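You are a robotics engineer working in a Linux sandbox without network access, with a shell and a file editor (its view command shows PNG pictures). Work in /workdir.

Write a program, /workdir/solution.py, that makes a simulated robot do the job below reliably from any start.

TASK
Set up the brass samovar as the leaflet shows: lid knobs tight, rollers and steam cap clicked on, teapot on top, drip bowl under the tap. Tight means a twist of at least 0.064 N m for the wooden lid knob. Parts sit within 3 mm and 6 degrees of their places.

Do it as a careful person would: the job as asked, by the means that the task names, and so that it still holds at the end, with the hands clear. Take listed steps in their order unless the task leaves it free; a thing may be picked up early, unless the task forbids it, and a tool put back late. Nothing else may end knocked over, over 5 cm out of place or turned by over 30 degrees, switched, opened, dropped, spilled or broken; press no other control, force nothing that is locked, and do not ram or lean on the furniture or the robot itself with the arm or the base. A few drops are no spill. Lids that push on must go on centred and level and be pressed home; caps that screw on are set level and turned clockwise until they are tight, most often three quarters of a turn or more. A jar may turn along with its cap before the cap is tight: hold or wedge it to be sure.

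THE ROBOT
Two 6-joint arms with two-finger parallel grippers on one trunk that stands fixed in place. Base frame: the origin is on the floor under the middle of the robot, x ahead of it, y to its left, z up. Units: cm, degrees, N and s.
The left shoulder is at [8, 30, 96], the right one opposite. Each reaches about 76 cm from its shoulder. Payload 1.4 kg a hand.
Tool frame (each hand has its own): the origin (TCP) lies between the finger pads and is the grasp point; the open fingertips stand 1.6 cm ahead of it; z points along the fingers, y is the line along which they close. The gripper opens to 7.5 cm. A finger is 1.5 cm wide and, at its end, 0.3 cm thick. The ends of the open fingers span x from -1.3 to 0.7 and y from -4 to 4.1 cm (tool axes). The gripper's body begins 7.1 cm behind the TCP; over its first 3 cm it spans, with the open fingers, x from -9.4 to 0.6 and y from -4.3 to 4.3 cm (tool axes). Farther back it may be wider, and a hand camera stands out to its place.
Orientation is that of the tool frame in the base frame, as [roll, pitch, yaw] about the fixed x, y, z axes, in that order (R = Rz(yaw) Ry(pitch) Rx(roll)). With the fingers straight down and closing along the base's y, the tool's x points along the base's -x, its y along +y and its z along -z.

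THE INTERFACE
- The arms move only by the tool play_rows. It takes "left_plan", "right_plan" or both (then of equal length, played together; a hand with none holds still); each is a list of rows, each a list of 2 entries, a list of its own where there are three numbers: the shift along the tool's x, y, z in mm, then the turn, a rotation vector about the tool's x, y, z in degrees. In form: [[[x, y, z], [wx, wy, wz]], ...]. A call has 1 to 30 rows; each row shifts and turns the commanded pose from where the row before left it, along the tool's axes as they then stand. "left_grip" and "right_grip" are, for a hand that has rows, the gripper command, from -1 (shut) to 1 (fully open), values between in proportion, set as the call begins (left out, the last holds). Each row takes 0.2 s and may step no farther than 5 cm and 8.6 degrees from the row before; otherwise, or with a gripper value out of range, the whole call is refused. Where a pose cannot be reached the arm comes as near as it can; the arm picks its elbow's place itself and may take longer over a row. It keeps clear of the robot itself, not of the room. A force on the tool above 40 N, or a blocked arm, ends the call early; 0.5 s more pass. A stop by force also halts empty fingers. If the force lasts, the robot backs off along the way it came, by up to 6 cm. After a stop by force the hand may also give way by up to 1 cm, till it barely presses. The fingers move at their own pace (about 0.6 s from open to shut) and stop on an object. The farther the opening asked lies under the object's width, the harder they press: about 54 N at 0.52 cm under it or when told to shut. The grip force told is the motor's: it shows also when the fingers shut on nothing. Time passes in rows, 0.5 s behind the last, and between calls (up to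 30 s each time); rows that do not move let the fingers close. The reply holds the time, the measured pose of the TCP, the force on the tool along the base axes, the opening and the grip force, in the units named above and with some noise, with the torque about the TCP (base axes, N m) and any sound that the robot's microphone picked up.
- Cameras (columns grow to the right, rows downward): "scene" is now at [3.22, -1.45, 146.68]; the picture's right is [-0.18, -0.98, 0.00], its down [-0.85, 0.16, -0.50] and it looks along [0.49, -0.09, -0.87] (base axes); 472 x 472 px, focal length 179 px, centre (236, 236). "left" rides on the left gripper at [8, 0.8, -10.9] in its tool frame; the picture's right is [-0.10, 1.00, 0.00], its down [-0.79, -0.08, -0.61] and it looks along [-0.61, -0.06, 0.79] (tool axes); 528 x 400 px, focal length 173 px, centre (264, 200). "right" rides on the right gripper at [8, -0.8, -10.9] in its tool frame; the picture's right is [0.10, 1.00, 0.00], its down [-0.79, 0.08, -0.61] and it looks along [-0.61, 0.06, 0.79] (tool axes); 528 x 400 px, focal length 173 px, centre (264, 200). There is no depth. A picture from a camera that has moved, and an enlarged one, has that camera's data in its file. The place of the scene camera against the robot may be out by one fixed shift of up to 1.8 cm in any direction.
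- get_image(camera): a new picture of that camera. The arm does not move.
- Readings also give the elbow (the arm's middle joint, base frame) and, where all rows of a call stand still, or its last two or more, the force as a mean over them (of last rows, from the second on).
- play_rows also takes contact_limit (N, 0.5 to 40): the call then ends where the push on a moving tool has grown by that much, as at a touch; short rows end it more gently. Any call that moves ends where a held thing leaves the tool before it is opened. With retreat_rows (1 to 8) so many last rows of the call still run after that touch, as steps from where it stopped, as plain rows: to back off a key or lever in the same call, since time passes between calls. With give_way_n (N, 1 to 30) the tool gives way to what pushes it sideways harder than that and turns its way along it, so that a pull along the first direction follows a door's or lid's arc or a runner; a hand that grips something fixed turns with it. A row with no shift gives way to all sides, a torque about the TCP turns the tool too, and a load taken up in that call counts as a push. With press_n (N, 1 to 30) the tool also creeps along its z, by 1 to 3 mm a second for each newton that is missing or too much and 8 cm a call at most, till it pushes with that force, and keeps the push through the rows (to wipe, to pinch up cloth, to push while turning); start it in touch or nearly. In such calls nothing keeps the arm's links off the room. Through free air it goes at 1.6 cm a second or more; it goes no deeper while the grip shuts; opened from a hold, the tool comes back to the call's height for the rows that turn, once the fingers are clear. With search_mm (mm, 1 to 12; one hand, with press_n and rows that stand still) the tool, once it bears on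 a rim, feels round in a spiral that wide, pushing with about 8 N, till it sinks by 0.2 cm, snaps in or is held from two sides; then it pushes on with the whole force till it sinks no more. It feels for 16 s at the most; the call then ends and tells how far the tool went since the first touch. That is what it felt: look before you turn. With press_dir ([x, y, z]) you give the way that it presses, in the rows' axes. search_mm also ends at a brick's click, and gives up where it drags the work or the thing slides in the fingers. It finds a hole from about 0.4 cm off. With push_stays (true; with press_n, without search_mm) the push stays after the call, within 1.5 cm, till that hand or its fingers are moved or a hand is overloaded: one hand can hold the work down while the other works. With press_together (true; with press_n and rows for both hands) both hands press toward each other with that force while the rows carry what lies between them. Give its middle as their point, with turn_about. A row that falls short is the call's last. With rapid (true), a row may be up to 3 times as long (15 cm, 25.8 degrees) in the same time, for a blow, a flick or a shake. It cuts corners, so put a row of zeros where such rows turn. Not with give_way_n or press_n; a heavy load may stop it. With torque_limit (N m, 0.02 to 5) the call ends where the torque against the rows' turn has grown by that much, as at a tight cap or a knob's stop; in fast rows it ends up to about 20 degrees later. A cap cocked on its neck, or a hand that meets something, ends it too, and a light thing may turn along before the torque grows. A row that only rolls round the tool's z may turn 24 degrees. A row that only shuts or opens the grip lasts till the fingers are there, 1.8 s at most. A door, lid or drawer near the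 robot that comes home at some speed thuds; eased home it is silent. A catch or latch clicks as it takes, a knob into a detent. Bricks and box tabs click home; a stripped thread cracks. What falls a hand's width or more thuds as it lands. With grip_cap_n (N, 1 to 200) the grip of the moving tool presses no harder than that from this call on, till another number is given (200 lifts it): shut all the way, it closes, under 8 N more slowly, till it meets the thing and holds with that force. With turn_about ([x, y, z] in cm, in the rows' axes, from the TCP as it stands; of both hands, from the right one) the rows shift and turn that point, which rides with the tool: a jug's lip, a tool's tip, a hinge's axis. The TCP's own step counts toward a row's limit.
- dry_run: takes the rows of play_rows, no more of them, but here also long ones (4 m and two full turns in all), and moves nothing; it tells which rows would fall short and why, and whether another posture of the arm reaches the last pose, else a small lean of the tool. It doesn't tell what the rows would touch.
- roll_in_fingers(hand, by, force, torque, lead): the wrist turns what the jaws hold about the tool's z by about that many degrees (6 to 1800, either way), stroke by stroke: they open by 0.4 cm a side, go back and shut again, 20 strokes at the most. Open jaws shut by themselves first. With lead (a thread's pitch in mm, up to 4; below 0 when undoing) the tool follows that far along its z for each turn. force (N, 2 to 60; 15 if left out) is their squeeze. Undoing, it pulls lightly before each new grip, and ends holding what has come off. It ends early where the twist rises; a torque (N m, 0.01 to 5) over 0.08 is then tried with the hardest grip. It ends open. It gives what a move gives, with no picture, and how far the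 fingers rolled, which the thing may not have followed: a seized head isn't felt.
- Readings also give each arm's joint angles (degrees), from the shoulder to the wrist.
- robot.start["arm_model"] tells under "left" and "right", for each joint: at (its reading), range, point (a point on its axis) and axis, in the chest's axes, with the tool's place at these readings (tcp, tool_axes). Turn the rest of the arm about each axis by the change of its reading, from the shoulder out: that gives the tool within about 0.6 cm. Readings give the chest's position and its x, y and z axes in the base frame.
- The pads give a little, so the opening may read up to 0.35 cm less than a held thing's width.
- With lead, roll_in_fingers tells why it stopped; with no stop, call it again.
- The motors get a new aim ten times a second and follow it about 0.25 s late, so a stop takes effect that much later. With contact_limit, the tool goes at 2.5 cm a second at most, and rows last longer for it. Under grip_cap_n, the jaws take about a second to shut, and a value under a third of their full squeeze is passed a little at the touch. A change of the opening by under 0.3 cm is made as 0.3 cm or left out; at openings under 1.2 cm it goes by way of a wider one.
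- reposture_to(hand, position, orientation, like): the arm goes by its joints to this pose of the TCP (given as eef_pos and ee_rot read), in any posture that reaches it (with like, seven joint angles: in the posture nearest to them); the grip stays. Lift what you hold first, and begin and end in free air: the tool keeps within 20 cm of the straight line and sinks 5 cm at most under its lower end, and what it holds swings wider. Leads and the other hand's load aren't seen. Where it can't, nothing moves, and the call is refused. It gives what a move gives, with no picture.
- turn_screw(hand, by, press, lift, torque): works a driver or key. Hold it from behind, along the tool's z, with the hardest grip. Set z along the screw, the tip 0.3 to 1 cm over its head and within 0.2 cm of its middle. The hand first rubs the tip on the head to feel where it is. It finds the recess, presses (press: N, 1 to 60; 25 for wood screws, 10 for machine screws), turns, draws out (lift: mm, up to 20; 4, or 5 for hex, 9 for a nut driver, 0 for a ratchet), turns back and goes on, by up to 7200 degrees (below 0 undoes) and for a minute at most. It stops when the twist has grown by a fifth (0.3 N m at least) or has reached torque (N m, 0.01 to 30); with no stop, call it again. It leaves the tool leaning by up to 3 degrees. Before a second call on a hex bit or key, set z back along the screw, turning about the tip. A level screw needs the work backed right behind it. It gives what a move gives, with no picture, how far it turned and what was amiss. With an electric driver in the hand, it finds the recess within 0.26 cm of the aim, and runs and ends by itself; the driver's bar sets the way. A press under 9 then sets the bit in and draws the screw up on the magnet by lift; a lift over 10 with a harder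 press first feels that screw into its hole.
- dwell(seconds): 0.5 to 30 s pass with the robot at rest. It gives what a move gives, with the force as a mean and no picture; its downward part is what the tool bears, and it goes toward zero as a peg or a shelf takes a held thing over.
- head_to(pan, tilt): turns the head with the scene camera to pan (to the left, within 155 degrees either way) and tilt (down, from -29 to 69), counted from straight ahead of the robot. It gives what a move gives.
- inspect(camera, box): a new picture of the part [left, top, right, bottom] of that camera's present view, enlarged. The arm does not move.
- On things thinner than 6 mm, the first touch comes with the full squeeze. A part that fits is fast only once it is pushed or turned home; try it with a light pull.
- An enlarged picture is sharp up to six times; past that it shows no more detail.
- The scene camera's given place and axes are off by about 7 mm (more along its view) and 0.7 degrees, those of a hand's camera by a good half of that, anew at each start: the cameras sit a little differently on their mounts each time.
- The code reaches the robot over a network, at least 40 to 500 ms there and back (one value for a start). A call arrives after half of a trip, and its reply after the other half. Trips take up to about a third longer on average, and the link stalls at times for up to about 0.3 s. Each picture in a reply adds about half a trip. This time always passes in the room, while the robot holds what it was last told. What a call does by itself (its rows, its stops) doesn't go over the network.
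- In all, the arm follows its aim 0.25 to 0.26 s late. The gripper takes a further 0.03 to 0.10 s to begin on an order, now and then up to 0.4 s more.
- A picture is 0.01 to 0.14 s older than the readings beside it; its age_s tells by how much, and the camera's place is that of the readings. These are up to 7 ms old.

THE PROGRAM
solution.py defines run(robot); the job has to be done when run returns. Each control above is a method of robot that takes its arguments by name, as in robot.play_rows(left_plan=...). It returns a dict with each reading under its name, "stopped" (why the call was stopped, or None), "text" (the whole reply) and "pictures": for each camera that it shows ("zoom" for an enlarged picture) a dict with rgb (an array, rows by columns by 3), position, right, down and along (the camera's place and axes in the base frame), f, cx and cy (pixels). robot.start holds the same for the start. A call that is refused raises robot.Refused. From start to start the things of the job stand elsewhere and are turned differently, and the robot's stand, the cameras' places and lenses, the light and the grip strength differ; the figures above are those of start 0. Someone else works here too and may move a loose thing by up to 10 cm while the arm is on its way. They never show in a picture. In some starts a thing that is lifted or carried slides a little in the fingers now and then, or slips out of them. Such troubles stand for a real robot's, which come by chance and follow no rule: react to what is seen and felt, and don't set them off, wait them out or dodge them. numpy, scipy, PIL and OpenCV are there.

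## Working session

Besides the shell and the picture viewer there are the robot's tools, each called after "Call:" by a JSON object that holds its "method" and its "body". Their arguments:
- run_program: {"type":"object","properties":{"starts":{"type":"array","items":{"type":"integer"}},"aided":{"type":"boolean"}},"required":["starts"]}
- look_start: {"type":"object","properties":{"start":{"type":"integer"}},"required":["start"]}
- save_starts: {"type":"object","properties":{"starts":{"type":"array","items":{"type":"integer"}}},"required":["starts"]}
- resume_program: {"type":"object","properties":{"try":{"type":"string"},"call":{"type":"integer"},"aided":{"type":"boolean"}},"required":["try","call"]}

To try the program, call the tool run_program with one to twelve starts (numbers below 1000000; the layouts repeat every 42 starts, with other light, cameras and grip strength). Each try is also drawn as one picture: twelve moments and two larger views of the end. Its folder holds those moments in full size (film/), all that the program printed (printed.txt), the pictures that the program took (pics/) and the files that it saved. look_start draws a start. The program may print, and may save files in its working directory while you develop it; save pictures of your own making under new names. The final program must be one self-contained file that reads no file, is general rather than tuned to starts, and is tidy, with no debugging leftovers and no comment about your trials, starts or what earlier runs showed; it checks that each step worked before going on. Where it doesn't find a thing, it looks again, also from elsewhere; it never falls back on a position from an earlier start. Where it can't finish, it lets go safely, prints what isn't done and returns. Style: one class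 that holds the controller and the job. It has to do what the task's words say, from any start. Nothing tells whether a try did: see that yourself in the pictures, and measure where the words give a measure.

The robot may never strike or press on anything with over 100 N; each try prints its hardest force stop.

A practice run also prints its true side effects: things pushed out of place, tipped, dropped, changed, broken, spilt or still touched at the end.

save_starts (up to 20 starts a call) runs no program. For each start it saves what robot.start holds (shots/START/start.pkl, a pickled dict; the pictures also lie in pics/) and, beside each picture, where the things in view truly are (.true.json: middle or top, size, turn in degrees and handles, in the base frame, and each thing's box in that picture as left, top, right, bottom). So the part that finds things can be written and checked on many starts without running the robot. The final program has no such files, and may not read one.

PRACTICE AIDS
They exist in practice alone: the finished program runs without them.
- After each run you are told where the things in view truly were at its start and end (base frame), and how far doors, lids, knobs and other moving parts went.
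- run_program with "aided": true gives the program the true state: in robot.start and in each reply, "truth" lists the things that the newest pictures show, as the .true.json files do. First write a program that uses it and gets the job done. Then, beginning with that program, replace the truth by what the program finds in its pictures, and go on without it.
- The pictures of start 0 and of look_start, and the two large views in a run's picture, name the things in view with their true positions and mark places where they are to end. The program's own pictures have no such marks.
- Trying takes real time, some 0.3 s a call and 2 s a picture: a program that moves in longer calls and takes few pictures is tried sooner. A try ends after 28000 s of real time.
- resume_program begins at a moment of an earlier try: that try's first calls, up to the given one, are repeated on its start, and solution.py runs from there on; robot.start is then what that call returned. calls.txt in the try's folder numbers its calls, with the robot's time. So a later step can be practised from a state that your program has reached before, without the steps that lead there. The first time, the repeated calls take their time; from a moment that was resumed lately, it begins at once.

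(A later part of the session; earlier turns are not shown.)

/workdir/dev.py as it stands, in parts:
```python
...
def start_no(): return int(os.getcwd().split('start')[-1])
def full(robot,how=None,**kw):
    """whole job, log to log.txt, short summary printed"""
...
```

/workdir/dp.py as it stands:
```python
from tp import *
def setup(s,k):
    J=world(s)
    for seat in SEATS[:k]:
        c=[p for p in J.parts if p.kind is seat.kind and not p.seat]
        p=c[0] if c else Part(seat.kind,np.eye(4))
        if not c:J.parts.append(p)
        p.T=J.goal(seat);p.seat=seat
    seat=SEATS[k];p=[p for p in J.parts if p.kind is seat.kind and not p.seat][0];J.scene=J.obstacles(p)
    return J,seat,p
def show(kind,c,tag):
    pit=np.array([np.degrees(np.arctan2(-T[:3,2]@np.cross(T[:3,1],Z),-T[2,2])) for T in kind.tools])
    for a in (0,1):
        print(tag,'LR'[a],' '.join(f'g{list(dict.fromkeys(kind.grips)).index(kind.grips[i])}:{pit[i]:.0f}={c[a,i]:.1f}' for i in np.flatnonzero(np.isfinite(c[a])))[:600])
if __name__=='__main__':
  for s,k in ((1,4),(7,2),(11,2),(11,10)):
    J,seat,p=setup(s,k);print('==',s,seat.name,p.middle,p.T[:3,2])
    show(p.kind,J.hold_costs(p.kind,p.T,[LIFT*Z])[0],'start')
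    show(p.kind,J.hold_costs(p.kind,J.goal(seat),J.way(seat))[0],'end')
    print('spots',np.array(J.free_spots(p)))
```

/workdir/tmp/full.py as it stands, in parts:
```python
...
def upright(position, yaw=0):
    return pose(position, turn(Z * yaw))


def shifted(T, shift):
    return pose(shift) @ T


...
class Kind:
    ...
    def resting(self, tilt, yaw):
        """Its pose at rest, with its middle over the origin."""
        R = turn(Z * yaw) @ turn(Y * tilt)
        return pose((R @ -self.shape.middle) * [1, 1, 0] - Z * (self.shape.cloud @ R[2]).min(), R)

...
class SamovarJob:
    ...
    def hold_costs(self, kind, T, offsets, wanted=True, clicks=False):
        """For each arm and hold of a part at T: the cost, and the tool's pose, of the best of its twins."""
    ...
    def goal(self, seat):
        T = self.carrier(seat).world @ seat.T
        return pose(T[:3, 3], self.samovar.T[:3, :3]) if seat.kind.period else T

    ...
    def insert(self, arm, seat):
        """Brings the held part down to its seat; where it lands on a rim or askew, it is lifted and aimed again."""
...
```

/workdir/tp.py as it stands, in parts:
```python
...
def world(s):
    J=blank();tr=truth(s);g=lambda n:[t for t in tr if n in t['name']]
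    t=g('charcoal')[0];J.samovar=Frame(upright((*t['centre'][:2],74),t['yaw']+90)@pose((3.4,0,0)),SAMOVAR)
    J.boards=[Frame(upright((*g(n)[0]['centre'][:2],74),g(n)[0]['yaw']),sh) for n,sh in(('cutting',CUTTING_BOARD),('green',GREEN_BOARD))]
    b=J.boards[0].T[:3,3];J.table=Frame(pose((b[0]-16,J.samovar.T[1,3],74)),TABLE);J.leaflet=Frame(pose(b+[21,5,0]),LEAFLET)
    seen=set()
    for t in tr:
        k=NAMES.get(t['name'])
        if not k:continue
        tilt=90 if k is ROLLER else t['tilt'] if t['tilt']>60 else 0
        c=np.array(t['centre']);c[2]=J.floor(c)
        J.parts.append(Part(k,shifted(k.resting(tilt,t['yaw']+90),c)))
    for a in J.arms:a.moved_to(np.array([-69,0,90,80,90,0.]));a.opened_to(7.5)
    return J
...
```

```bash
cd /workdir; python3 - <<'EOF'
from dp import *
J,seat,p=setup(7,2)
p.T=shifted(KEY.resting(99,82.5),[42.38,30.7,74]);print(p.T[:3,2])
show(KEY,J.hold_costs(KEY,p.T,[LIFT*Z])[0],'start')
for yaw in (-80,-55,-28,28,55,80):
    c=J.hold_costs(KEY,J.goal(seat)@upright((0,0,0),yaw),J.way(seat),[g is KEY.grips[-1] for g in KEY.grips])[0];show(KEY,c,f'end{yaw}')
EOF
```

```text
[ 0.13  0.98 -0.16]
start L g2:128=1.1 g2:120=0.9 g2:112=0.7 g2:105=0.5 g2:98=0.4 g2:90=0.5 g2:82=0.8 g2:75=1.3 g2:68=2.6 g2:-68=1.2 g2:-75=1.0 g2:-82=0.7 g2:-90=0.5 g2:-98=0.4 g2:-105=0.4 g2:-112=0.6 g2:-120=0.7 g2:-128=1.0 g2:-135=1.6 g2:-142=2.2
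start R 
end-80 L g2:-60=0.9 g2:-68=0.6 g2:-75=0.9 g2:-82=1.7
end-80 R g2:38=1.4 g2:30=0.8
end-55 L g2:-38=1.1 g2:-45=0.2 g2:-53=0.2 g2:-60=0.2 g2:-68=0.3 g2:-75=0.6
end-55 R g2:53=0.2 g2:45=0.1 g2:38=0.1 g2:30=0.1 g2:23=0.0 g2:15=0.0 g2:7=0.0 g2:0=0.5 g2:-38=1.1 g2:-45=0.5
end-28 L g2:-23=0.8 g2:-30=0.1 g2:-38=0.7
end-28 R g2:45=1.4 g2:38=0.6 g2:30=0.2 g2:23=0.4 g2:15=0.9 g2:-23=0.8 g2:-30=0.1 g2:-38=2.1
end28 L 
end28 R g2:-23=0.8 g2:-30=0.1 g2:-38=0.1 g2:-45=0.3 g2:-53=1.1
end55 L 
end55 R g2:-38=1.1 g2:-45=0.2 g2:-53=0.2 g2:-60=0.7 g2:-68=1.7
end80 L 
end80 R g2:75=1.1 g2:68=0.6 g2:60=0.6 g2:53=0.5 g2:45=0.5 g2:38=0.7 g2:30=1.0 g2:-60=0.9 g2:-68=0.7 g2:-75=1.2 g2:-82=2.8
```

View /workdir/tmp/a.png

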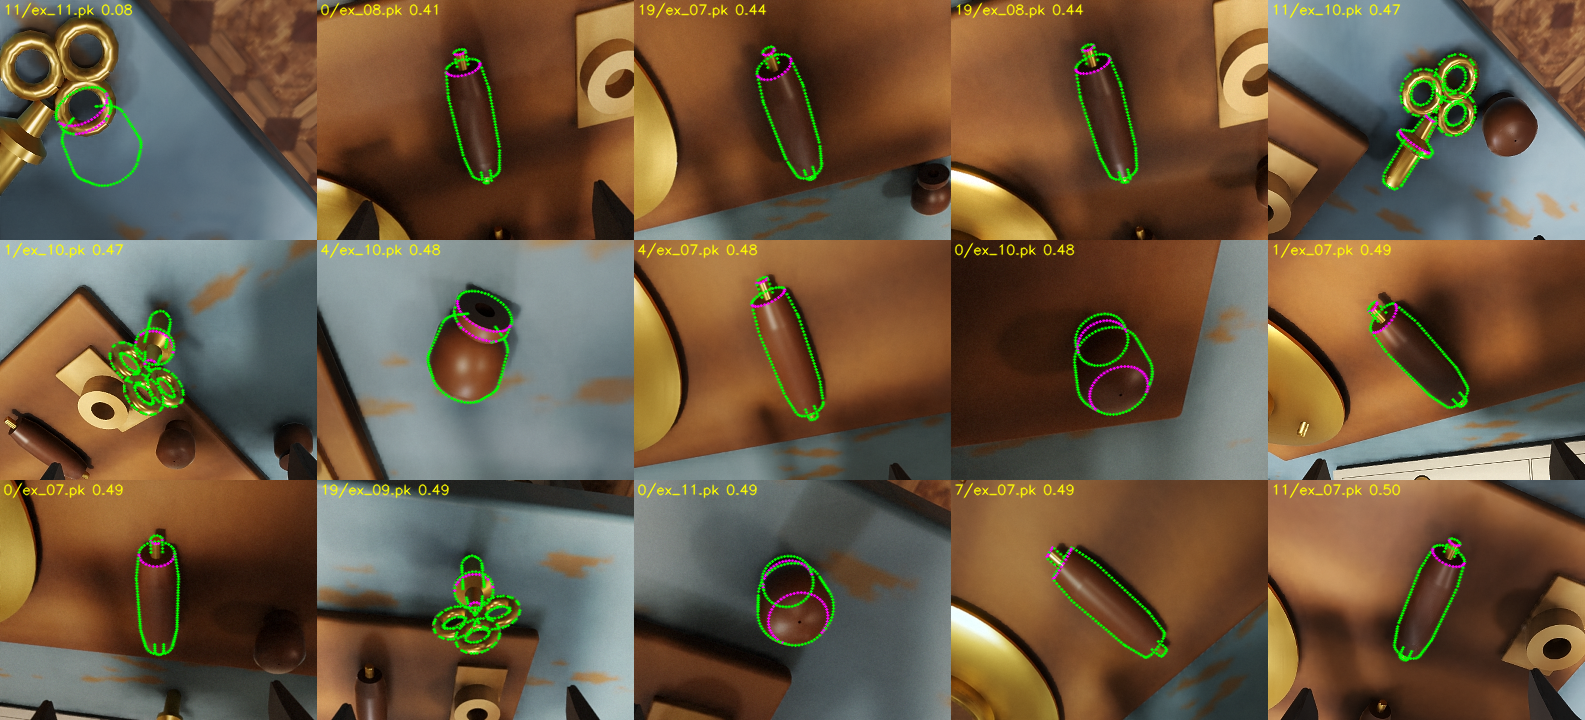

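```bash
cd /workdir; sed -i "s/t\['yaw'\]+90),c)/t['yaw']-90),c)/" tp.py; cat > solution.py <<'EOF'
import sys;sys.path.insert(0,'/workdir')
from dev import *
def run(robot):
    top=[3,7,8,9,10,11]
    full(robot,only={0:top,3:top,6:top,11:[2]+top,7:[2,3,4],1:[3,4,5],4:[3,4,6],18:[0,1,2,11]}[start_no()],limit=5)
EOF
python3 -c "import dv"; python3 -m pyflakes tmp/full.py 2>&1 | head
```

```text
python3.13: No module named pyflakes
```

Call:
{"method": "run_program", "body": {"starts": [0,3,6,11,7,1,4,18], "aided": true}}

```text
start 0: the program ran to its end; ended at 1049 s after 521 calls; force stops 0; side effects: none; picture: runs/039_start0/film.png
truly, at the start (base frame, cm): brass charcoal samovar middle [53.0, -8.0, 84.3], turned -90.0 degrees; brass ring lid middle [50.0, 13.3, 76.2], turned 20.0 degrees; brass tap key middle [62.8, 25.3, 77.0], turned -145.0 degrees; flue cap middle [53.9, -28.4, 76.2], turned 178.0 degrees; brass crown middle [42.7, -30.0, 78.0], turned 178.0 degrees; little blue teapot middle [46.1, -52.2, 77.5], turned -25.0 degrees; little teapot lid middle [37.2, -19.4, 75.9], turned -63.0 degrees; brass drip bowl middle [53.6, -36.2, 76.5], turned 178.0 degrees; wooden lid knob middle [54.7, 30.2, 76.2], turned 116.0 degrees; wooden handle roller middle [43.7, 24.7, 75.8], turned 90.0 degrees; wooden lid knob middle [35.8, 32.0, 75.2], turned -167.0 degrees; wooden handle roller middle [53.5, 24.7, 75.8], turned 90.0 degrees; small steam cap middle [50.0, -23.1, 75.7], turned 178.0 degrees; striped cutting board middle [48.5, 19.5, 75.3], turned 0.0 degrees; dark green enamel board middle [47.9, -34.8, 74.5], turned 178.0 degrees
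truly, at the end (base frame, cm): brass charcoal samovar middle [53.0, -8.0, 84.3], turned -90.0 degrees; brass ring lid middle [56.3, -8.0, 91.8], turned -90.0 degrees; brass crown middle [56.3, -8.0, 94.7], turned -75.0 degrees; little blue teapot middle [56.3, -8.0, 100.5], turned -89.0 degrees; little teapot lid middle [56.4, -8.0, 104.5], turned -148.0 degrees; brass drip bowl middle [39.0, 1.7, 75.5], turned 65.0 degrees; wooden handle roller middle [43.7, 24.7, 75.8], turned 90.0 degrees; wooden handle roller middle [53.5, 24.7, 75.8], turned 90.0 degrees
truly, parts that move: noodle machine crank turns from 0 (shut) to 360 (open) degrees: 0 at the start, 0 to 0 on the way, 0 at the end
calls 521 t 1049 real 1295 troubles 6 | The samovar is set up.

start 3: the program ran to its end; ended at 827 s after 400 calls; force stops 0; side effects: none; picture: runs/039_start3/film.png
truly, at the start (base frame, cm): brass charcoal samovar middle [38.4, 0.5, 84.3], turned -91.0 degrees; brass ring lid middle [35.0, 23.3, 76.2], turned 20.0 degrees; brass tap key middle [24.0, 46.4, 77.0], turned 18.0 degrees; flue cap middle [38.4, -18.7, 76.2], turned -179.0 degrees; brass crown middle [27.8, -24.0, 78.0], turned -179.0 degrees; little blue teapot middle [29.5, -41.3, 78.2], turned 157.0 degrees; little teapot lid middle [24.2, -16.4, 76.4], turned -173.0 degrees; brass drip bowl middle [37.1, -25.3, 76.5], turned -87.0 degrees; wooden lid knob middle [31.4, 41.7, 76.2], turned -123.0 degrees; wooden handle roller middle [28.7, 34.7, 75.8], turned 90.0 degrees; wooden lid knob middle [36.3, 47.8, 75.2], turned -71.0 degrees; wooden handle roller middle [38.5, 34.7, 75.8], turned 90.0 degrees; small steam cap middle [36.9, -14.0, 75.7], turned -53.0 degrees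; dark green enamel board middle [32.8, -25.5, 74.5], turned -179.0 degrees; striped cutting board middle [33.5, 29.5, 75.3], turned 0.0 degrees
truly, at the end (base frame, cm): brass charcoal samovar middle [38.4, 0.5, 84.3], turned -91.0 degrees; brass ring lid middle [41.7, 0.5, 91.8], turned -95.0 degrees; brass tap key middle [24.0, 46.4, 77.0], turned 18.0 degrees; brass crown middle [41.6, 0.4, 94.7], turned 105.0 degrees; little blue teapot middle [41.6, 0.3, 100.5], turned -91.0 degrees; little teapot lid middle [41.6, 0.3, 104.5], turned 140.0 degrees; brass drip bowl middle [46.1, -13.5, 75.5], turned -108.0 degrees; wooden lid knob middle [31.4, 41.7, 76.2], turned -123.0 degrees; wooden handle roller middle [28.7, 34.7, 75.8], turned 90.0 degrees; wooden lid knob middle [36.3, 47.8, 75.2], turned -71.0 degrees; wooden handle roller middle [38.5, 34.7, 75.8], turned 90.0 degrees; small steam cap middle [36.9, -14.0, 75.7], turned -53.0 degrees; striped cutting board middle [33.5, 29.5, 75.3], turned 0.0 degrees
calls 400 t 826 real 1123 troubles 6 | The samovar is set up.

start 6: the program ran to its end; ended at 709 s after 421 calls; force stops 0; side effects: samovar ring lid is still touched; drip bowl is still touched; picture: runs/039_start6/film.png
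truly, at the start (base frame, cm): brass charcoal samovar middle [48.0, -8.0, 84.3], turned -90.0 degrees; brass ring lid middle [43.7, 12.1, 76.2], turned 18.0 degrees; brass tap key middle [42.8, 30.4, 78.0], turned 24.0 degrees; flue cap middle [49.3, -28.9, 76.2], turned 180.0 degrees; brass crown middle [38.5, -33.9, 78.0], turned 180.0 degrees; little blue teapot middle [36.3, -47.7, 78.5], turned -122.0 degrees; little teapot lid middle [32.2, -17.3, 75.4], turned -155.0 degrees; brass drip bowl middle [49.3, -36.7, 76.5], turned 180.0 degrees; wooden lid knob middle [44.4, 38.8, 75.2], turned -1.0 degrees; wooden handle roller middle [37.8, 23.7, 75.8], turned 88.0 degrees; wooden lid knob middle [55.6, 36.2, 75.2], turned 154.0 degrees; wooden handle roller middle [47.6, 23.4, 75.8], turned 88.0 degrees; small steam cap middle [50.4, -23.5, 75.7], turned -1.0 degrees; striped cutting board middle [42.4, 18.3, 75.3], turned -2.0 degrees; dark green enamel board middle [43.5, -35.5, 74.5], turned 180.0 degrees
truly, at the end (base frame, cm): brass charcoal samovar middle [40.6, -3.7, 84.3], turned -121.0 degrees; brass ring lid middle [43.5, -5.3, 91.8], turned -120.0 degrees; brass tap key middle [42.8, 30.4, 78.0], turned 24.0 degrees; brass crown middle [43.4, -5.3, 94.7], turned 117.0 degrees; little blue teapot middle [43.4, -5.3, 100.5], turned -120.0 degrees; little teapot lid middle [43.4, -5.2, 104.5], turned -106.0 degrees; brass drip bowl middle [35.8, 0.0, 77.6], turned 46.0 degrees; wooden lid knob middle [44.4, 38.8, 75.2], turned -1.0 degrees; wooden handle roller middle [37.8, 23.7, 75.8], turned 88.0 degrees; wooden lid knob middle [55.6, 36.2, 75.2], turned 154.0 degrees; striped cutting board middle [42.4, 18.3, 75.3], turned -2.0 degrees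; dark green enamel board middle [43.5, -35.5, 74.5], turned 180.0 degrees; samovar leaflet middle [73.8, 20.3, 87.3], turned -85.0 degrees
truly, parts that move: noodle machine crank turns from 0 (shut) to 360 (open) degrees: 0 at the start, 0 to 0 on the way, 0 at the end
calls 421 t 709 real 1146 troubles 7 | The samovar is set up.

start 11: the program ran to its end; ended at 1112 s after 614 calls; force stops 0; side effects: none; picture: runs/039_start11/film.png
truly, at the start (base frame, cm): brass charcoal samovar middle [59.3, -2.9, 84.3], turned -87.0 degrees; brass ring lid middle [55.0, 18.3, 76.2], turned 20.0 degrees; brass tap key middle [41.5, 39.9, 74.7], turned 96.0 degrees; flue cap middle [59.3, -23.9, 76.2], turned 180.0 degrees; brass crown middle [47.9, -33.3, 78.0], turned 70.0 degrees; little blue teapot middle [53.6, -48.0, 77.9], turned 3.0 degrees; little teapot lid middle [42.7, -6.2, 75.4], turned 48.0 degrees; brass drip bowl middle [59.3, -31.7, 76.5], turned 180.0 degrees; wooden lid knob middle [39.2, 42.4, 75.2], turned -141.0 degrees; wooden handle roller middle [48.7, 29.7, 75.8], turned 90.0 degrees; wooden lid knob middle [65.1, 34.3, 75.1], turned -90.0 degrees; wooden handle roller middle [58.5, 29.7, 75.8], turned 90.0 degrees; striped cutting board middle [53.5, 24.5, 75.3], turned 0.0 degrees; dark green enamel board middle [53.5, -30.5, 74.5], turned 180.0 degrees
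truly, at the end (base frame, cm): brass charcoal samovar middle [59.3, -2.9, 84.3], turned -87.0 degrees; brass ring lid middle [62.6, -2.7, 91.8], turned -85.0 degrees; brass tap key middle [52.9, -3.3, 84.6], turned -87.0 degrees; flue cap middle [62.7, -2.7, 95.2], turned -137.0 degrees; brass crown middle [62.7, -2.7, 94.7], turned 19.0 degrees; little blue teapot middle [62.8, -2.8, 100.5], turned -86.0 degrees; little teapot lid middle [62.8, -2.8, 104.5], turned 25.0 degrees; brass drip bowl middle [44.2, -8.8, 75.5], turned -166.0 degrees; wooden handle roller middle [48.7, 29.7, 75.8], turned 90.0 degrees; wooden handle roller middle [58.5, 29.7, 75.8], turned 90.0 degrees
calls 614 t 1112 real 1344 troubles 6 | The samovar is set up.

start 7: the program ran to its end; ended at 683 s after 370 calls; force stops 0; side effects: none; picture: runs/039_start7/film.png
truly, at the start (base frame, cm): brass charcoal samovar middle [38.3, -13.5, 84.3], turned -86.0 degrees; brass ring lid middle [35.0, 7.5, 76.2], turned 18.0 degrees; brass tap key middle [41.9, 30.6, 74.7], turned 173.0 degrees; flue cap middle [40.0, -30.2, 76.2], turned -81.0 degrees; brass crown middle [30.3, -41.3, 78.0], turned 114.0 degrees; little blue teapot middle [36.2, -58.9, 77.5], turned -57.0 degrees; little teapot lid middle [20.6, -18.5, 75.4], turned -169.0 degrees; brass drip bowl middle [39.2, -41.7, 76.5], turned -177.0 degrees; wooden lid knob middle [42.1, 34.7, 75.2], turned -73.0 degrees; wooden handle roller middle [29.0, 19.1, 75.8], turned 88.0 degrees; wooden lid knob middle [33.2, 32.3, 75.2], turned -53.0 degrees; wooden handle roller middle [38.8, 18.8, 75.8], turned 88.0 degrees; small steam cap middle [33.0, -32.6, 75.7], turned 91.0 degrees; dark green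 enamel board middle [33.4, -40.8, 74.5], turned -177.0 degrees; striped cutting board middle [33.7, 13.7, 75.3], turned -2.0 degrees; samovar leaflet middle [62.1, 23.4, 87.3], turned -76.0 degrees
truly, at the end (base frame, cm): brass charcoal samovar middle [38.2, -13.6, 84.3], turned -84.0 degrees; brass ring lid middle [41.6, -13.2, 91.8], turned -84.0 degrees; brass tap key middle [31.9, -14.3, 84.6], turned 98.0 degrees; flue cap middle [40.0, -30.2, 76.2], turned -81.0 degrees; brass crown middle [30.3, -41.3, 78.0], turned 114.0 degrees; little blue teapot middle [36.2, -58.9, 77.5], turned -57.0 degrees; little teapot lid middle [20.6, -18.5, 75.4], turned -169.0 degrees; brass drip bowl middle [39.2, -41.7, 76.5], turned -177.0 degrees; wooden lid knob middle [42.8, 41.3, 75.2], turned 0.0 degrees; wooden handle roller middle [29.0, 19.1, 75.8], turned 88.0 degrees; wooden lid knob middle [41.1, -8.6, 92.9], turned -62.0 degrees; wooden handle roller middle [38.8, 18.8, 75.8], turned 88.0 degrees; small steam cap middle [33.0, -32.6, 75.7], turned 91.0 degrees; dark green enamel board middle [33.4, -40.8, 74.5], turned -177.0 degrees
truly, parts that move: noodle machine crank turns from 0 (shut) to 360 (open) degrees: 0 at the start, 0 to 0 on the way, 0 at the end
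calls 370 t 683 real 970 troubles 3 | The samovar is set up.

start 1: the program ran to its end; ended at 1187 s after 519 calls; force stops 0; side effects: none; picture: runs/039_start1/film.png
truly, at the start (base frame, cm): brass charcoal samovar middle [51.8, -13.5, 84.3], turned -85.0 degrees; brass ring lid middle [49.2, 8.1, 76.2], turned 19.0 degrees; brass tap key middle [41.3, 30.1, 77.0], turned 11.0 degrees; flue cap middle [56.0, -30.3, 76.2], turned -52.0 degrees; brass crown middle [43.5, -38.9, 78.0], turned 180.0 degrees; little blue teapot middle [49.2, -53.7, 78.5], turned -7.0 degrees; little teapot lid middle [35.7, -15.2, 75.4], turned -11.0 degrees; brass drip bowl middle [57.1, -43.6, 76.5], turned -16.0 degrees; wooden lid knob middle [51.3, 31.6, 75.2], turned 145.0 degrees; wooden handle roller middle [43.0, 19.6, 75.8], turned 89.0 degrees; wooden lid knob middle [46.8, 26.8, 76.2], turned -56.0 degrees; wooden handle roller middle [52.8, 19.5, 75.8], turned 89.0 degrees; small steam cap middle [50.3, -28.7, 75.7], turned 180.0 degrees; striped cutting board middle [47.8, 14.3, 75.3], turned -1.0 degrees; dark green enamel board middle [48.5, -40.5, 74.5], turned 180.0 degrees
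truly, at the end (base frame, cm): brass charcoal samovar middle [51.3, -13.3, 84.3], turned -85.0 degrees; brass ring lid middle [54.8, -13.0, 91.8], turned -86.0 degrees; brass tap key middle [41.3, 30.1, 77.0], turned 11.0 degrees; flue cap middle [56.0, -30.3, 76.2], turned -52.0 degrees; brass crown middle [43.5, -38.9, 78.0], turned 180.0 degrees; little blue teapot middle [49.2, -53.7, 78.5], turned -7.0 degrees; little teapot lid middle [35.7, -15.2, 75.4], turned -11.0 degrees; brass drip bowl middle [57.1, -43.6, 76.5], turned -16.0 degrees; wooden lid knob middle [54.5, -8.4, 92.9], turned 69.0 degrees; wooden handle roller middle [43.0, 19.6, 75.8], turned 89.0 degrees; wooden lid knob middle [55.1, -17.6, 92.9], turned 41.0 degrees; wooden handle roller middle [52.8, 19.5, 75.8], turned 89.0 degrees; small steam cap middle [50.3, -28.7, 75.7], turned 180.0 degrees
truly, parts that move: noodle machine crank turns from 0 (shut) to 360 (open) degrees: 0 at the start, 0 to 0 on the way, 0 at the end
calls 519 t 1186 real 1606 troubles 0 | The samovar is set up.

start 4: the program ran to its end; ended at 707 s after 356 calls; force stops 0; side effects: none; picture: runs/039_start4/film.png
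truly, at the start (base frame, cm): brass charcoal samovar middle [41.2, -12.3, 84.3], turned -91.0 degrees; brass ring lid middle [40.0, 8.3, 76.2], turned 20.0 degrees; brass tap key middle [48.0, 33.7, 77.0], turned -170.0 degrees; flue cap middle [45.7, -28.1, 76.2], turned -137.0 degrees; brass crown middle [35.2, -39.7, 78.0], turned -79.0 degrees; little blue teapot middle [39.0, -58.2, 77.5], turned -1.0 degrees; little teapot lid middle [50.2, -46.2, 75.9], turned -179.0 degrees; brass drip bowl middle [47.2, -36.9, 76.5], turned -117.0 degrees; wooden lid knob middle [30.1, 33.2, 75.0], turned 58.0 degrees; wooden handle roller middle [33.7, 19.7, 75.8], turned 90.0 degrees; wooden lid knob middle [50.2, 28.2, 75.0], turned 96.0 degrees; wooden handle roller middle [43.5, 19.7, 75.8], turned 90.0 degrees; small steam cap middle [40.3, -28.7, 75.7], turned 180.0 degrees; dark green enamel board middle [38.5, -40.5, 74.5], turned 180.0 degrees; striped cutting board middle [38.5, 14.5, 75.3], turned 0.0 degrees; samovar leaflet middle [69.2, 21.1, 87.3], turned -97.0 degrees
truly, at the end (base frame, cm): brass charcoal samovar middle [41.1, -12.3, 84.3], turned -90.0 degrees; brass ring lid middle [44.5, -12.3, 91.8], turned -90.0 degrees; brass tap key middle [48.0, 33.7, 77.0], turned -170.0 degrees; flue cap middle [45.7, -28.1, 76.2], turned -137.0 degrees; brass crown middle [35.2, -39.7, 78.0], turned -79.0 degrees; little blue teapot middle [39.0, -58.2, 77.5], turned -1.0 degrees; little teapot lid middle [50.2, -46.2, 75.9], turned -179.0 degrees; brass drip bowl middle [47.2, -36.9, 76.5], turned -117.0 degrees; wooden lid knob middle [30.1, 33.2, 75.0], turned 58.0 degrees; wooden handle roller middle [33.7, 19.7, 75.8], turned 90.0 degrees; wooden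 lid knob middle [44.6, -7.7, 92.9], turned 32.0 degrees; wooden handle roller middle [43.5, 19.7, 75.8], turned 90.0 degrees; small steam cap middle [39.9, -12.3, 92.5], turned -167.0 degrees; dark green enamel board middle [38.5, -40.5, 74.5], turned 180.0 degrees
truly, parts that move: noodle machine crank turns from 0 (shut) to 360 (open) degrees: 0 at the start, 0 to 0 on the way, 0 at the end
calls 356 t 707 real 968 troubles 0 | The samovar is set up.

start 18: the program ran to its end; ended at 550 s after 290 calls; force stops 0; side effects: none; picture: runs/039_start18/film.png
truly, at the start (base frame, cm): brass charcoal samovar middle [49.9, -2.9, 84.3], turned -89.0 degrees; brass ring lid middle [45.0, 18.3, 76.2], turned 20.0 degrees; brass tap key middle [30.5, 38.2, 74.7], turned -132.0 degrees; flue cap middle [49.8, -23.1, 76.2], turned 178.0 degrees; brass crown middle [38.8, -27.7, 78.0], turned 178.0 degrees; little blue teapot middle [43.8, -47.8, 77.5], turned 152.0 degrees; little teapot lid middle [33.5, -12.0, 75.4], turned 106.0 degrees; brass drip bowl middle [49.4, -30.9, 76.5], turned 178.0 degrees; wooden lid knob middle [58.3, 34.7, 75.2], turned 92.0 degrees; wooden handle roller middle [38.7, 29.7, 75.8], turned 90.0 degrees; wooden lid knob middle [55.3, 34.8, 75.0], turned 78.0 degrees; wooden handle roller middle [48.5, 29.7, 75.8], turned 90.0 degrees; small steam cap middle [46.0, -17.8, 75.7], turned 178.0 degrees; striped cutting board middle [43.5, 24.5, 75.3], turned 0.0 degrees; dark green enamel board middle [43.7, -29.5, 74.5], turned 178.0 degrees
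truly, at the end (base frame, cm): brass charcoal samovar middle [49.9, -2.9, 84.3], turned -89.0 degrees; brass ring lid middle [45.0, 18.3, 76.2], turned 20.0 degrees; brass tap key middle [43.5, -3.0, 84.6], turned 89.0 degrees; flue cap middle [49.8, -23.1, 76.2], turned 178.0 degrees; brass crown middle [38.8, -27.7, 78.0], turned 178.0 degrees; little blue teapot middle [43.8, -47.8, 77.5], turned 152.0 degrees; little teapot lid middle [33.5, -12.0, 75.4], turned 106.0 degrees; brass drip bowl middle [40.5, -3.0, 75.5], turned 55.0 degrees; wooden handle roller middle [53.5, -12.3, 89.0], turned -89.0 degrees; wooden handle roller middle [53.2, 6.5, 89.0], turned 91.0 degrees; small steam cap middle [46.0, -17.8, 75.7], turned 178.0 degrees
truly, parts that move: noodle machine crank turns from 0 (shut) to 360 (open) degrees: 0 at the start, 0 to 0 on the way, 0 at the end
calls 290 t 550 real 715 troubles 1 | The samovar is set up.
```

```bash
cd /workdir; for s in 0 3 6; do echo == $s; grep -v "^CK\|HEARD" runs/039_start$s/log.txt | cut -c1-170 | tail -n +2 | head -62; done
```

```text
== 0
  34 pick ring lid right tilt 45 grip 5.4 1.1 at [51. 11. 76.] t 0
  55 present ring lid right tilt 46 in hand [-0.13  0.02 -0.06]
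Trouble 55: out of the right arm's reach.
Trouble 63: the ring lid lies badly in the fingers.
  78 put down easy [46.7  9.2 76.2] t 1
  86 pick ring lid left tilt 0 grip 5.4 1.1 at [47.  9. 76.] t 0
  107 put down planned [46.8  9.5 76.3] t 1
  111 pick ring lid left tilt 0 grip 5.4 1.1 at [47.  9. 76.] t 0
  135 put down planned [46.9  9.8 76.2] t 1
  139 pick ring lid right tilt 35 grip 5.4 1.1 at [47. 10. 76.] t 0
  160 present ring lid right tilt 34 in hand [ 0.33 -0.01  0.29]
Trouble 160: out of the right arm's reach.
Trouble 168: the ring lid lies badly in the fingers.
Trouble 171: no clear way for the right arm.
  185 put down easy [42.8 -3.4 75.3] t 2
  194 pick ring lid right tilt 35 grip 5.4 1.1 at [43. -3. 75.] t 0
  213 present ring lid right tilt 33 in hand [-0.21  0.01  0.04]
  251 bed True [-0.07  0.    0.13] tilt 0.8
  258 sits ring lid True [0.47, 0.58, 0.62] [-0.05  0.02  0.01] tilt 0.2 turn -0.4 true [-0.1  0.  17.8] y-90 t0 err [0.1 0.  0. ]
  266 pick flue cap right tilt 39 grip 1.55 1.1 at [ 54. -31.  76.] t 1
  286 present flue cap right tilt 41 in hand [ 0.01 -0.02 -0.06]
  292 bed True [-0.01 -0.01 -0.01] tilt 0.5
  299 sits flue cap True [0.58, 0.55, 0.59] [-0.02  0.01 -0.05] tilt 1.0 turn 0.0 true [ 0.   0.  21.2] y-149 t0 err [-0. -0.  0.]
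  307 pick crown right tilt 40 grip 0.37 1.1 at [ 43. -32.  78.] t 0
  326 present crown right tilt 38 in hand [-0.25  0.29  0.02]
  350 bed True [-0.05  0.03  0.14] tilt 1.9
  357 sits crown True [0.72, 0.6, 0.76] [-0.03  0.1  -0.02] tilt 0.4 turn 0.0 true [-0.1  0.  20.7] y-75 t0 err [0. 0. 0.]
  362 sits ring lid True [0.62, 0.61, 0.6] [-0.08 -0.02 -0.01] tilt 0.2 turn -0.1 true [-0.1  0.  17.8] y-90 t0 err [ 0. -0.  0.]
  370 pick teapot right tilt 55 grip 5.1 1.1 at [ 46. -55.  77.] t 1
  373 sight 0.58 moved [0.01 0.33 0.23] 0 err [-0.2  0.3  0. ]
  391 watch [0.47, 0.46] [-0.53 -0.17  0.94] d 0.4 tilt 2.6 3 err [-0.   0.1 -0. ]
  391 present teapot right tilt 54 in hand [ 0.03 -0.04  0.25]
  414 bed False [-0.25  0.04  0.09] tilt 2.3
  430 bed True [-0.05  0.03 -0.  ] tilt 1.7
  437 sits teapot True [0.52, 0.54, 0.62] [ 0.05  0.05 -0.03] tilt 0.5 turn -0.1 true [-0.1  0.  26.5] y-89 t0 err [0.  0.2 0. ]
  445 pick teapot lid right tilt 34 grip 1.42 1.1 at [ 37. -22.  76.] t 19
  465 present teapot lid right tilt 51 in hand [-0.09 -0.    0.36]
  474 bed True [ 0.01 -0.02 -0.04] tilt 1.4
  481 sits teapot lid True [0.32, 0.48, 0.55] [ 0.04 -0.04 -0.04] tilt 2.5 turn 0.0 true [ 0.   0.  30.5] y-148 t0 err [0.  0.  0.1]
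  486 sits teapot True [0.51, 0.39, 0.53] [-0.02  0.09  0.05] tilt 0.6 turn -0.1 true [-0.1  0.  26.5] y-89 t0 err [-0.   0.2  0.1]
  494 pick drip bowl right tilt 20 grip 5.8 1.1 at [ 54. -39.  77.] t 0
Trouble 507: the left hand finds no place to look from.
  518 put down easy [39.7 -0.7 75.5] t 1
The samovar is set up.
== 3
  36 pick ring lid left tilt 20 grip 5.4 1.1 at [34. 24. 76.] t 0
  54 present ring lid left tilt 19 in hand [-0.05 -0.   -0.04]
  77 bed True [ 0.06 -0.01  0.11] tilt 0.2
  84 sits ring lid True [0.61, 0.53, 0.68] [ 0.11  0.01 -0.03] tilt 0.2 turn 0.3 true [ 0.1   0.06 17.8 ] y-91 t0 err [ 0. -0. -0.]
  91 pick flue cap right tilt 25 grip 1.55 1.1 at [ 37. -18.  76.] t 0
  108 present flue cap right tilt 25 in hand [-0.1   0.01 -0.  ]
  124 bed True [-0.06  0.03 -0.06] tilt 0.8
  131 sits flue cap True [0.56, 0.57, 0.8] [ 0.04  0.01 -0.08] tilt 0.6 turn 0.0 true [-0.1   0.06 21.2 ] y176 t0 err [ 0.2 -0.   0. ]
  139 pick crown right tilt 30 grip 0.37 1.1 at [ 27. -24.  78.] t 0
  156 present crown right tilt 28 in hand [-0.2  -0.01  0.17]
  194 bed True [-0.09 -0.08  0.12] tilt 2.0
  201 sits crown True [0.75, 0.72, 0.75] [-0.04 -0.05 -0.05] tilt 0.4 turn 0.0 true [-0.1   0.06 20.7 ] y105 t0 err [ 0.  -0.1 -0.1]
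  206 sits ring lid True [0.61, 0.68, 0.75] [-0.04  0.04 -0.06] tilt 0.3 turn -3.5 true [-0.1   0.06 17.8 ] y-95 t0 err [ 0.1 -0.  -0. ]
  213 pick teapot right tilt 20 grip 5.1 1.1 at [ 28. -41.  78.] t 15
  216 sight 0.71 moved [ 0.14 -0.15 -0.18] 5 err [ 0.1 -0.  -0.1]
  232 present teapot right tilt 33 in hand [-0.    0.    0.23]
  244 watch [0.43, 0.56] [-0.16 -0.1   0.19] d 0.6 tilt 4.3 5 err [ 0.1  0.2 -0.1]
  244 bed False [-0.16 -0.1   0.19] tilt 4.3
  259 bed True [-0.   -0.06  0.05] tilt 1.5
  266 sits teapot True [0.48, 0.57, 0.62] [-0.16 -0.07 -0.06] tilt 0.9 turn -0.3 true [-0.2  -0.14 26.5 ] y-91 t0 err [-0.   0.1 -0.1]
  274 pick teapot lid right tilt 35 grip 1.42 1.1 at [ 23. -16.  77.] t 0
  293 present teapot lid right tilt 35 in hand [-0.07  0.01 -0.01]
  308 bed True [ 0.06 -0.04 -0.03] tilt 1.7
  315 sits teapot lid True [0.62, 0.62, 0.69] [ 0.12 -0.05 -0.09] tilt 0.4 turn 0.0 true [-0.2  -0.14 30.5 ] y140 t0 err [ 0.  -0.1  0.1]
  320 sits teapot True [0.48, 0.52, 0.54] [-0.1  -0.13  0.08] tilt 0.3 turn 0.0 true [-0.2  -0.14 26.5 ] y-91 t0 err [-0.   0.1  0.1]
  328 pick drip bowl right tilt 20 grip 5.8 1.1 at [ 36. -25.  77.] t 0
Trouble 337: no clear way for the right arm.
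Trouble 341: no clear way for the right arm.
Trouble 345: no clear way for the right arm.
  360 put down easy [ 44.7 -13.2  75.5] t 2
  367 pick drip bowl right tilt 21 grip 5.8 1.1 at [ 45. -13.  75.] t 1
Trouble 377: no clear way for the right arm.
Trouble 381: no clear way for the right arm.
Trouble 385: no clear way for the right arm.
  398 put down easy [ 44.8 -13.2  75.5] t 1
The samovar is set up.
== 6
  42 pick ring lid left tilt 40 grip 5.4 1.1 at [46. 12. 76.] t 0
  59 present ring lid left tilt 38 in hand [ 0.   -0.01 -0.  ]
  69 watch [0.56, 0.39] [-0.12 -0.24  3.92] d 0.3 tilt 1.5 2 err [ 0.1 -0.   0. ]
  91 bed True [ 0.11 -0.03  0.1 ] tilt 0.8
  98 sits ring lid True [0.65, 0.55, 0.65] [ 0.1  -0.01 -0.01] tilt 0.1 turn 0.4 true [ 0.1  0.  17.8] y-90 t0 err [ 0. -0.  0.]
  106 pick flue cap right tilt 29 grip 1.55 1.1 at [ 51. -29.  76.] t 1
  123 present flue cap right tilt 29 in hand [-0.04 -0.   -0.05]
  138 bed True [ 0.04 -0.04 -0.03] tilt 1.0
  145 sits flue cap True [0.58, 0.59, 0.0] [ 0.02 -0.04 -0.03] tilt 0.5 turn 0.0 true [ 0.1 -0.1 21.2] y-139 t0 err [-0.1  0.1  0.1]
  153 pick crown right tilt 30 grip 0.37 1.1 at [ 40. -34.  78.] t 0
  171 present crown right tilt 29 in hand [-0.13 -0.01  0.09]
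  212 bed True [-0.05 -0.01  0.01] tilt 0.3
  219 sits crown True [0.64, 0.61, 0.8] [-0.04 -0.02 -0.02] tilt 0.3 turn 0.0 true [ 0.1 -0.1 20.7] y147 t0 err [-0.   0.1  0. ]
  224 sits ring lid True [0.67, 0.66, 0.62] [ 0.06 -0.01 -0.01] tilt 0.1 turn 0.2 true [ 0.1  0.  17.8] y-90 t0 err [-0. -0.  0.]
  232 pick teapot right tilt 40 grip 5.1 1.1 at [ 38. -48.  78.] t 1
  235 sight 0.63 moved [-0.13  0.22  0.04] 0 err [-0.   0.3 -0.1]
  253 present teapot right tilt 41 in hand [ 0.34  0.01 -0.12]
  270 bed True [-0.01 -0.07 -0.  ] tilt 1.3
  277 sits teapot True [0.41, 0.46, 0.67] [-0.08 -0.05 -0.08] tilt 0.7 turn 0.1 true [ 0.1 -0.1 26.5] y-90 t0 err [-0.1  0.1  0. ]
  285 pick teapot lid right tilt 40 grip 1.42 1.1 at [ 34. -18.  75.] t 0
  307 present teapot lid right tilt 40 in hand [0.1  0.01 0.11]
  325 bed True [ 0.1   0.1  -0.07] tilt 0.5
  332 sits teapot lid True [0.66, 0.58, 0.6] [ 0.09  0.12 -0.07] tilt 0.3 turn 0.0 true [ 0.2  0.  30.5] y-76 t0 err [-0.  -0.   0.1]
  337 sits teapot True [0.48, 0.37, 0.53] [-0.03 -0.08  0.  ] tilt 0.5 turn -0.4 true [ 0.2 -0.1 26.5] y-90 t0 err [-0.1  0.1  0.1]
  345 pick drip bowl right tilt 20 grip 5.8 1.1 at [ 51. -37.  77.] t 1
Trouble 360: the left hand finds no place to look from.
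  373 present drip bowl right tilt 20 in hand [ 0.09 -0.02 -0.2 ]
Trouble 375: the right arm was stopped: a pose was out of reach.
  387 hold 0.39 w5.49 [-0.04  0.03  0.1 ] [-4.3  3.  -1.6]
Trouble 387: the left hand finds no place to look from.
  393 hold 0.02 w5.49 [-0.04  0.03  0.1 ] [-0.  0. -0.]
Trouble 395: the right arm did not follow.
  401 hold 0.06 w5.49 [-0.04  0.03  0.1 ] [-0.  0. -0.]
Trouble 404: the right arm did not follow.
  410 hold 0.01 w5.49 [-0.04  0.03  0.1 ] [-0.  0. -0.]
Trouble 413: the right arm did not follow.
  418 hold 0.06 w5.49 [-0.04  0.03  0.1 ] [-0.  0. -0.]
Trouble 421: the right arm did not follow.
The samovar is set up.
```

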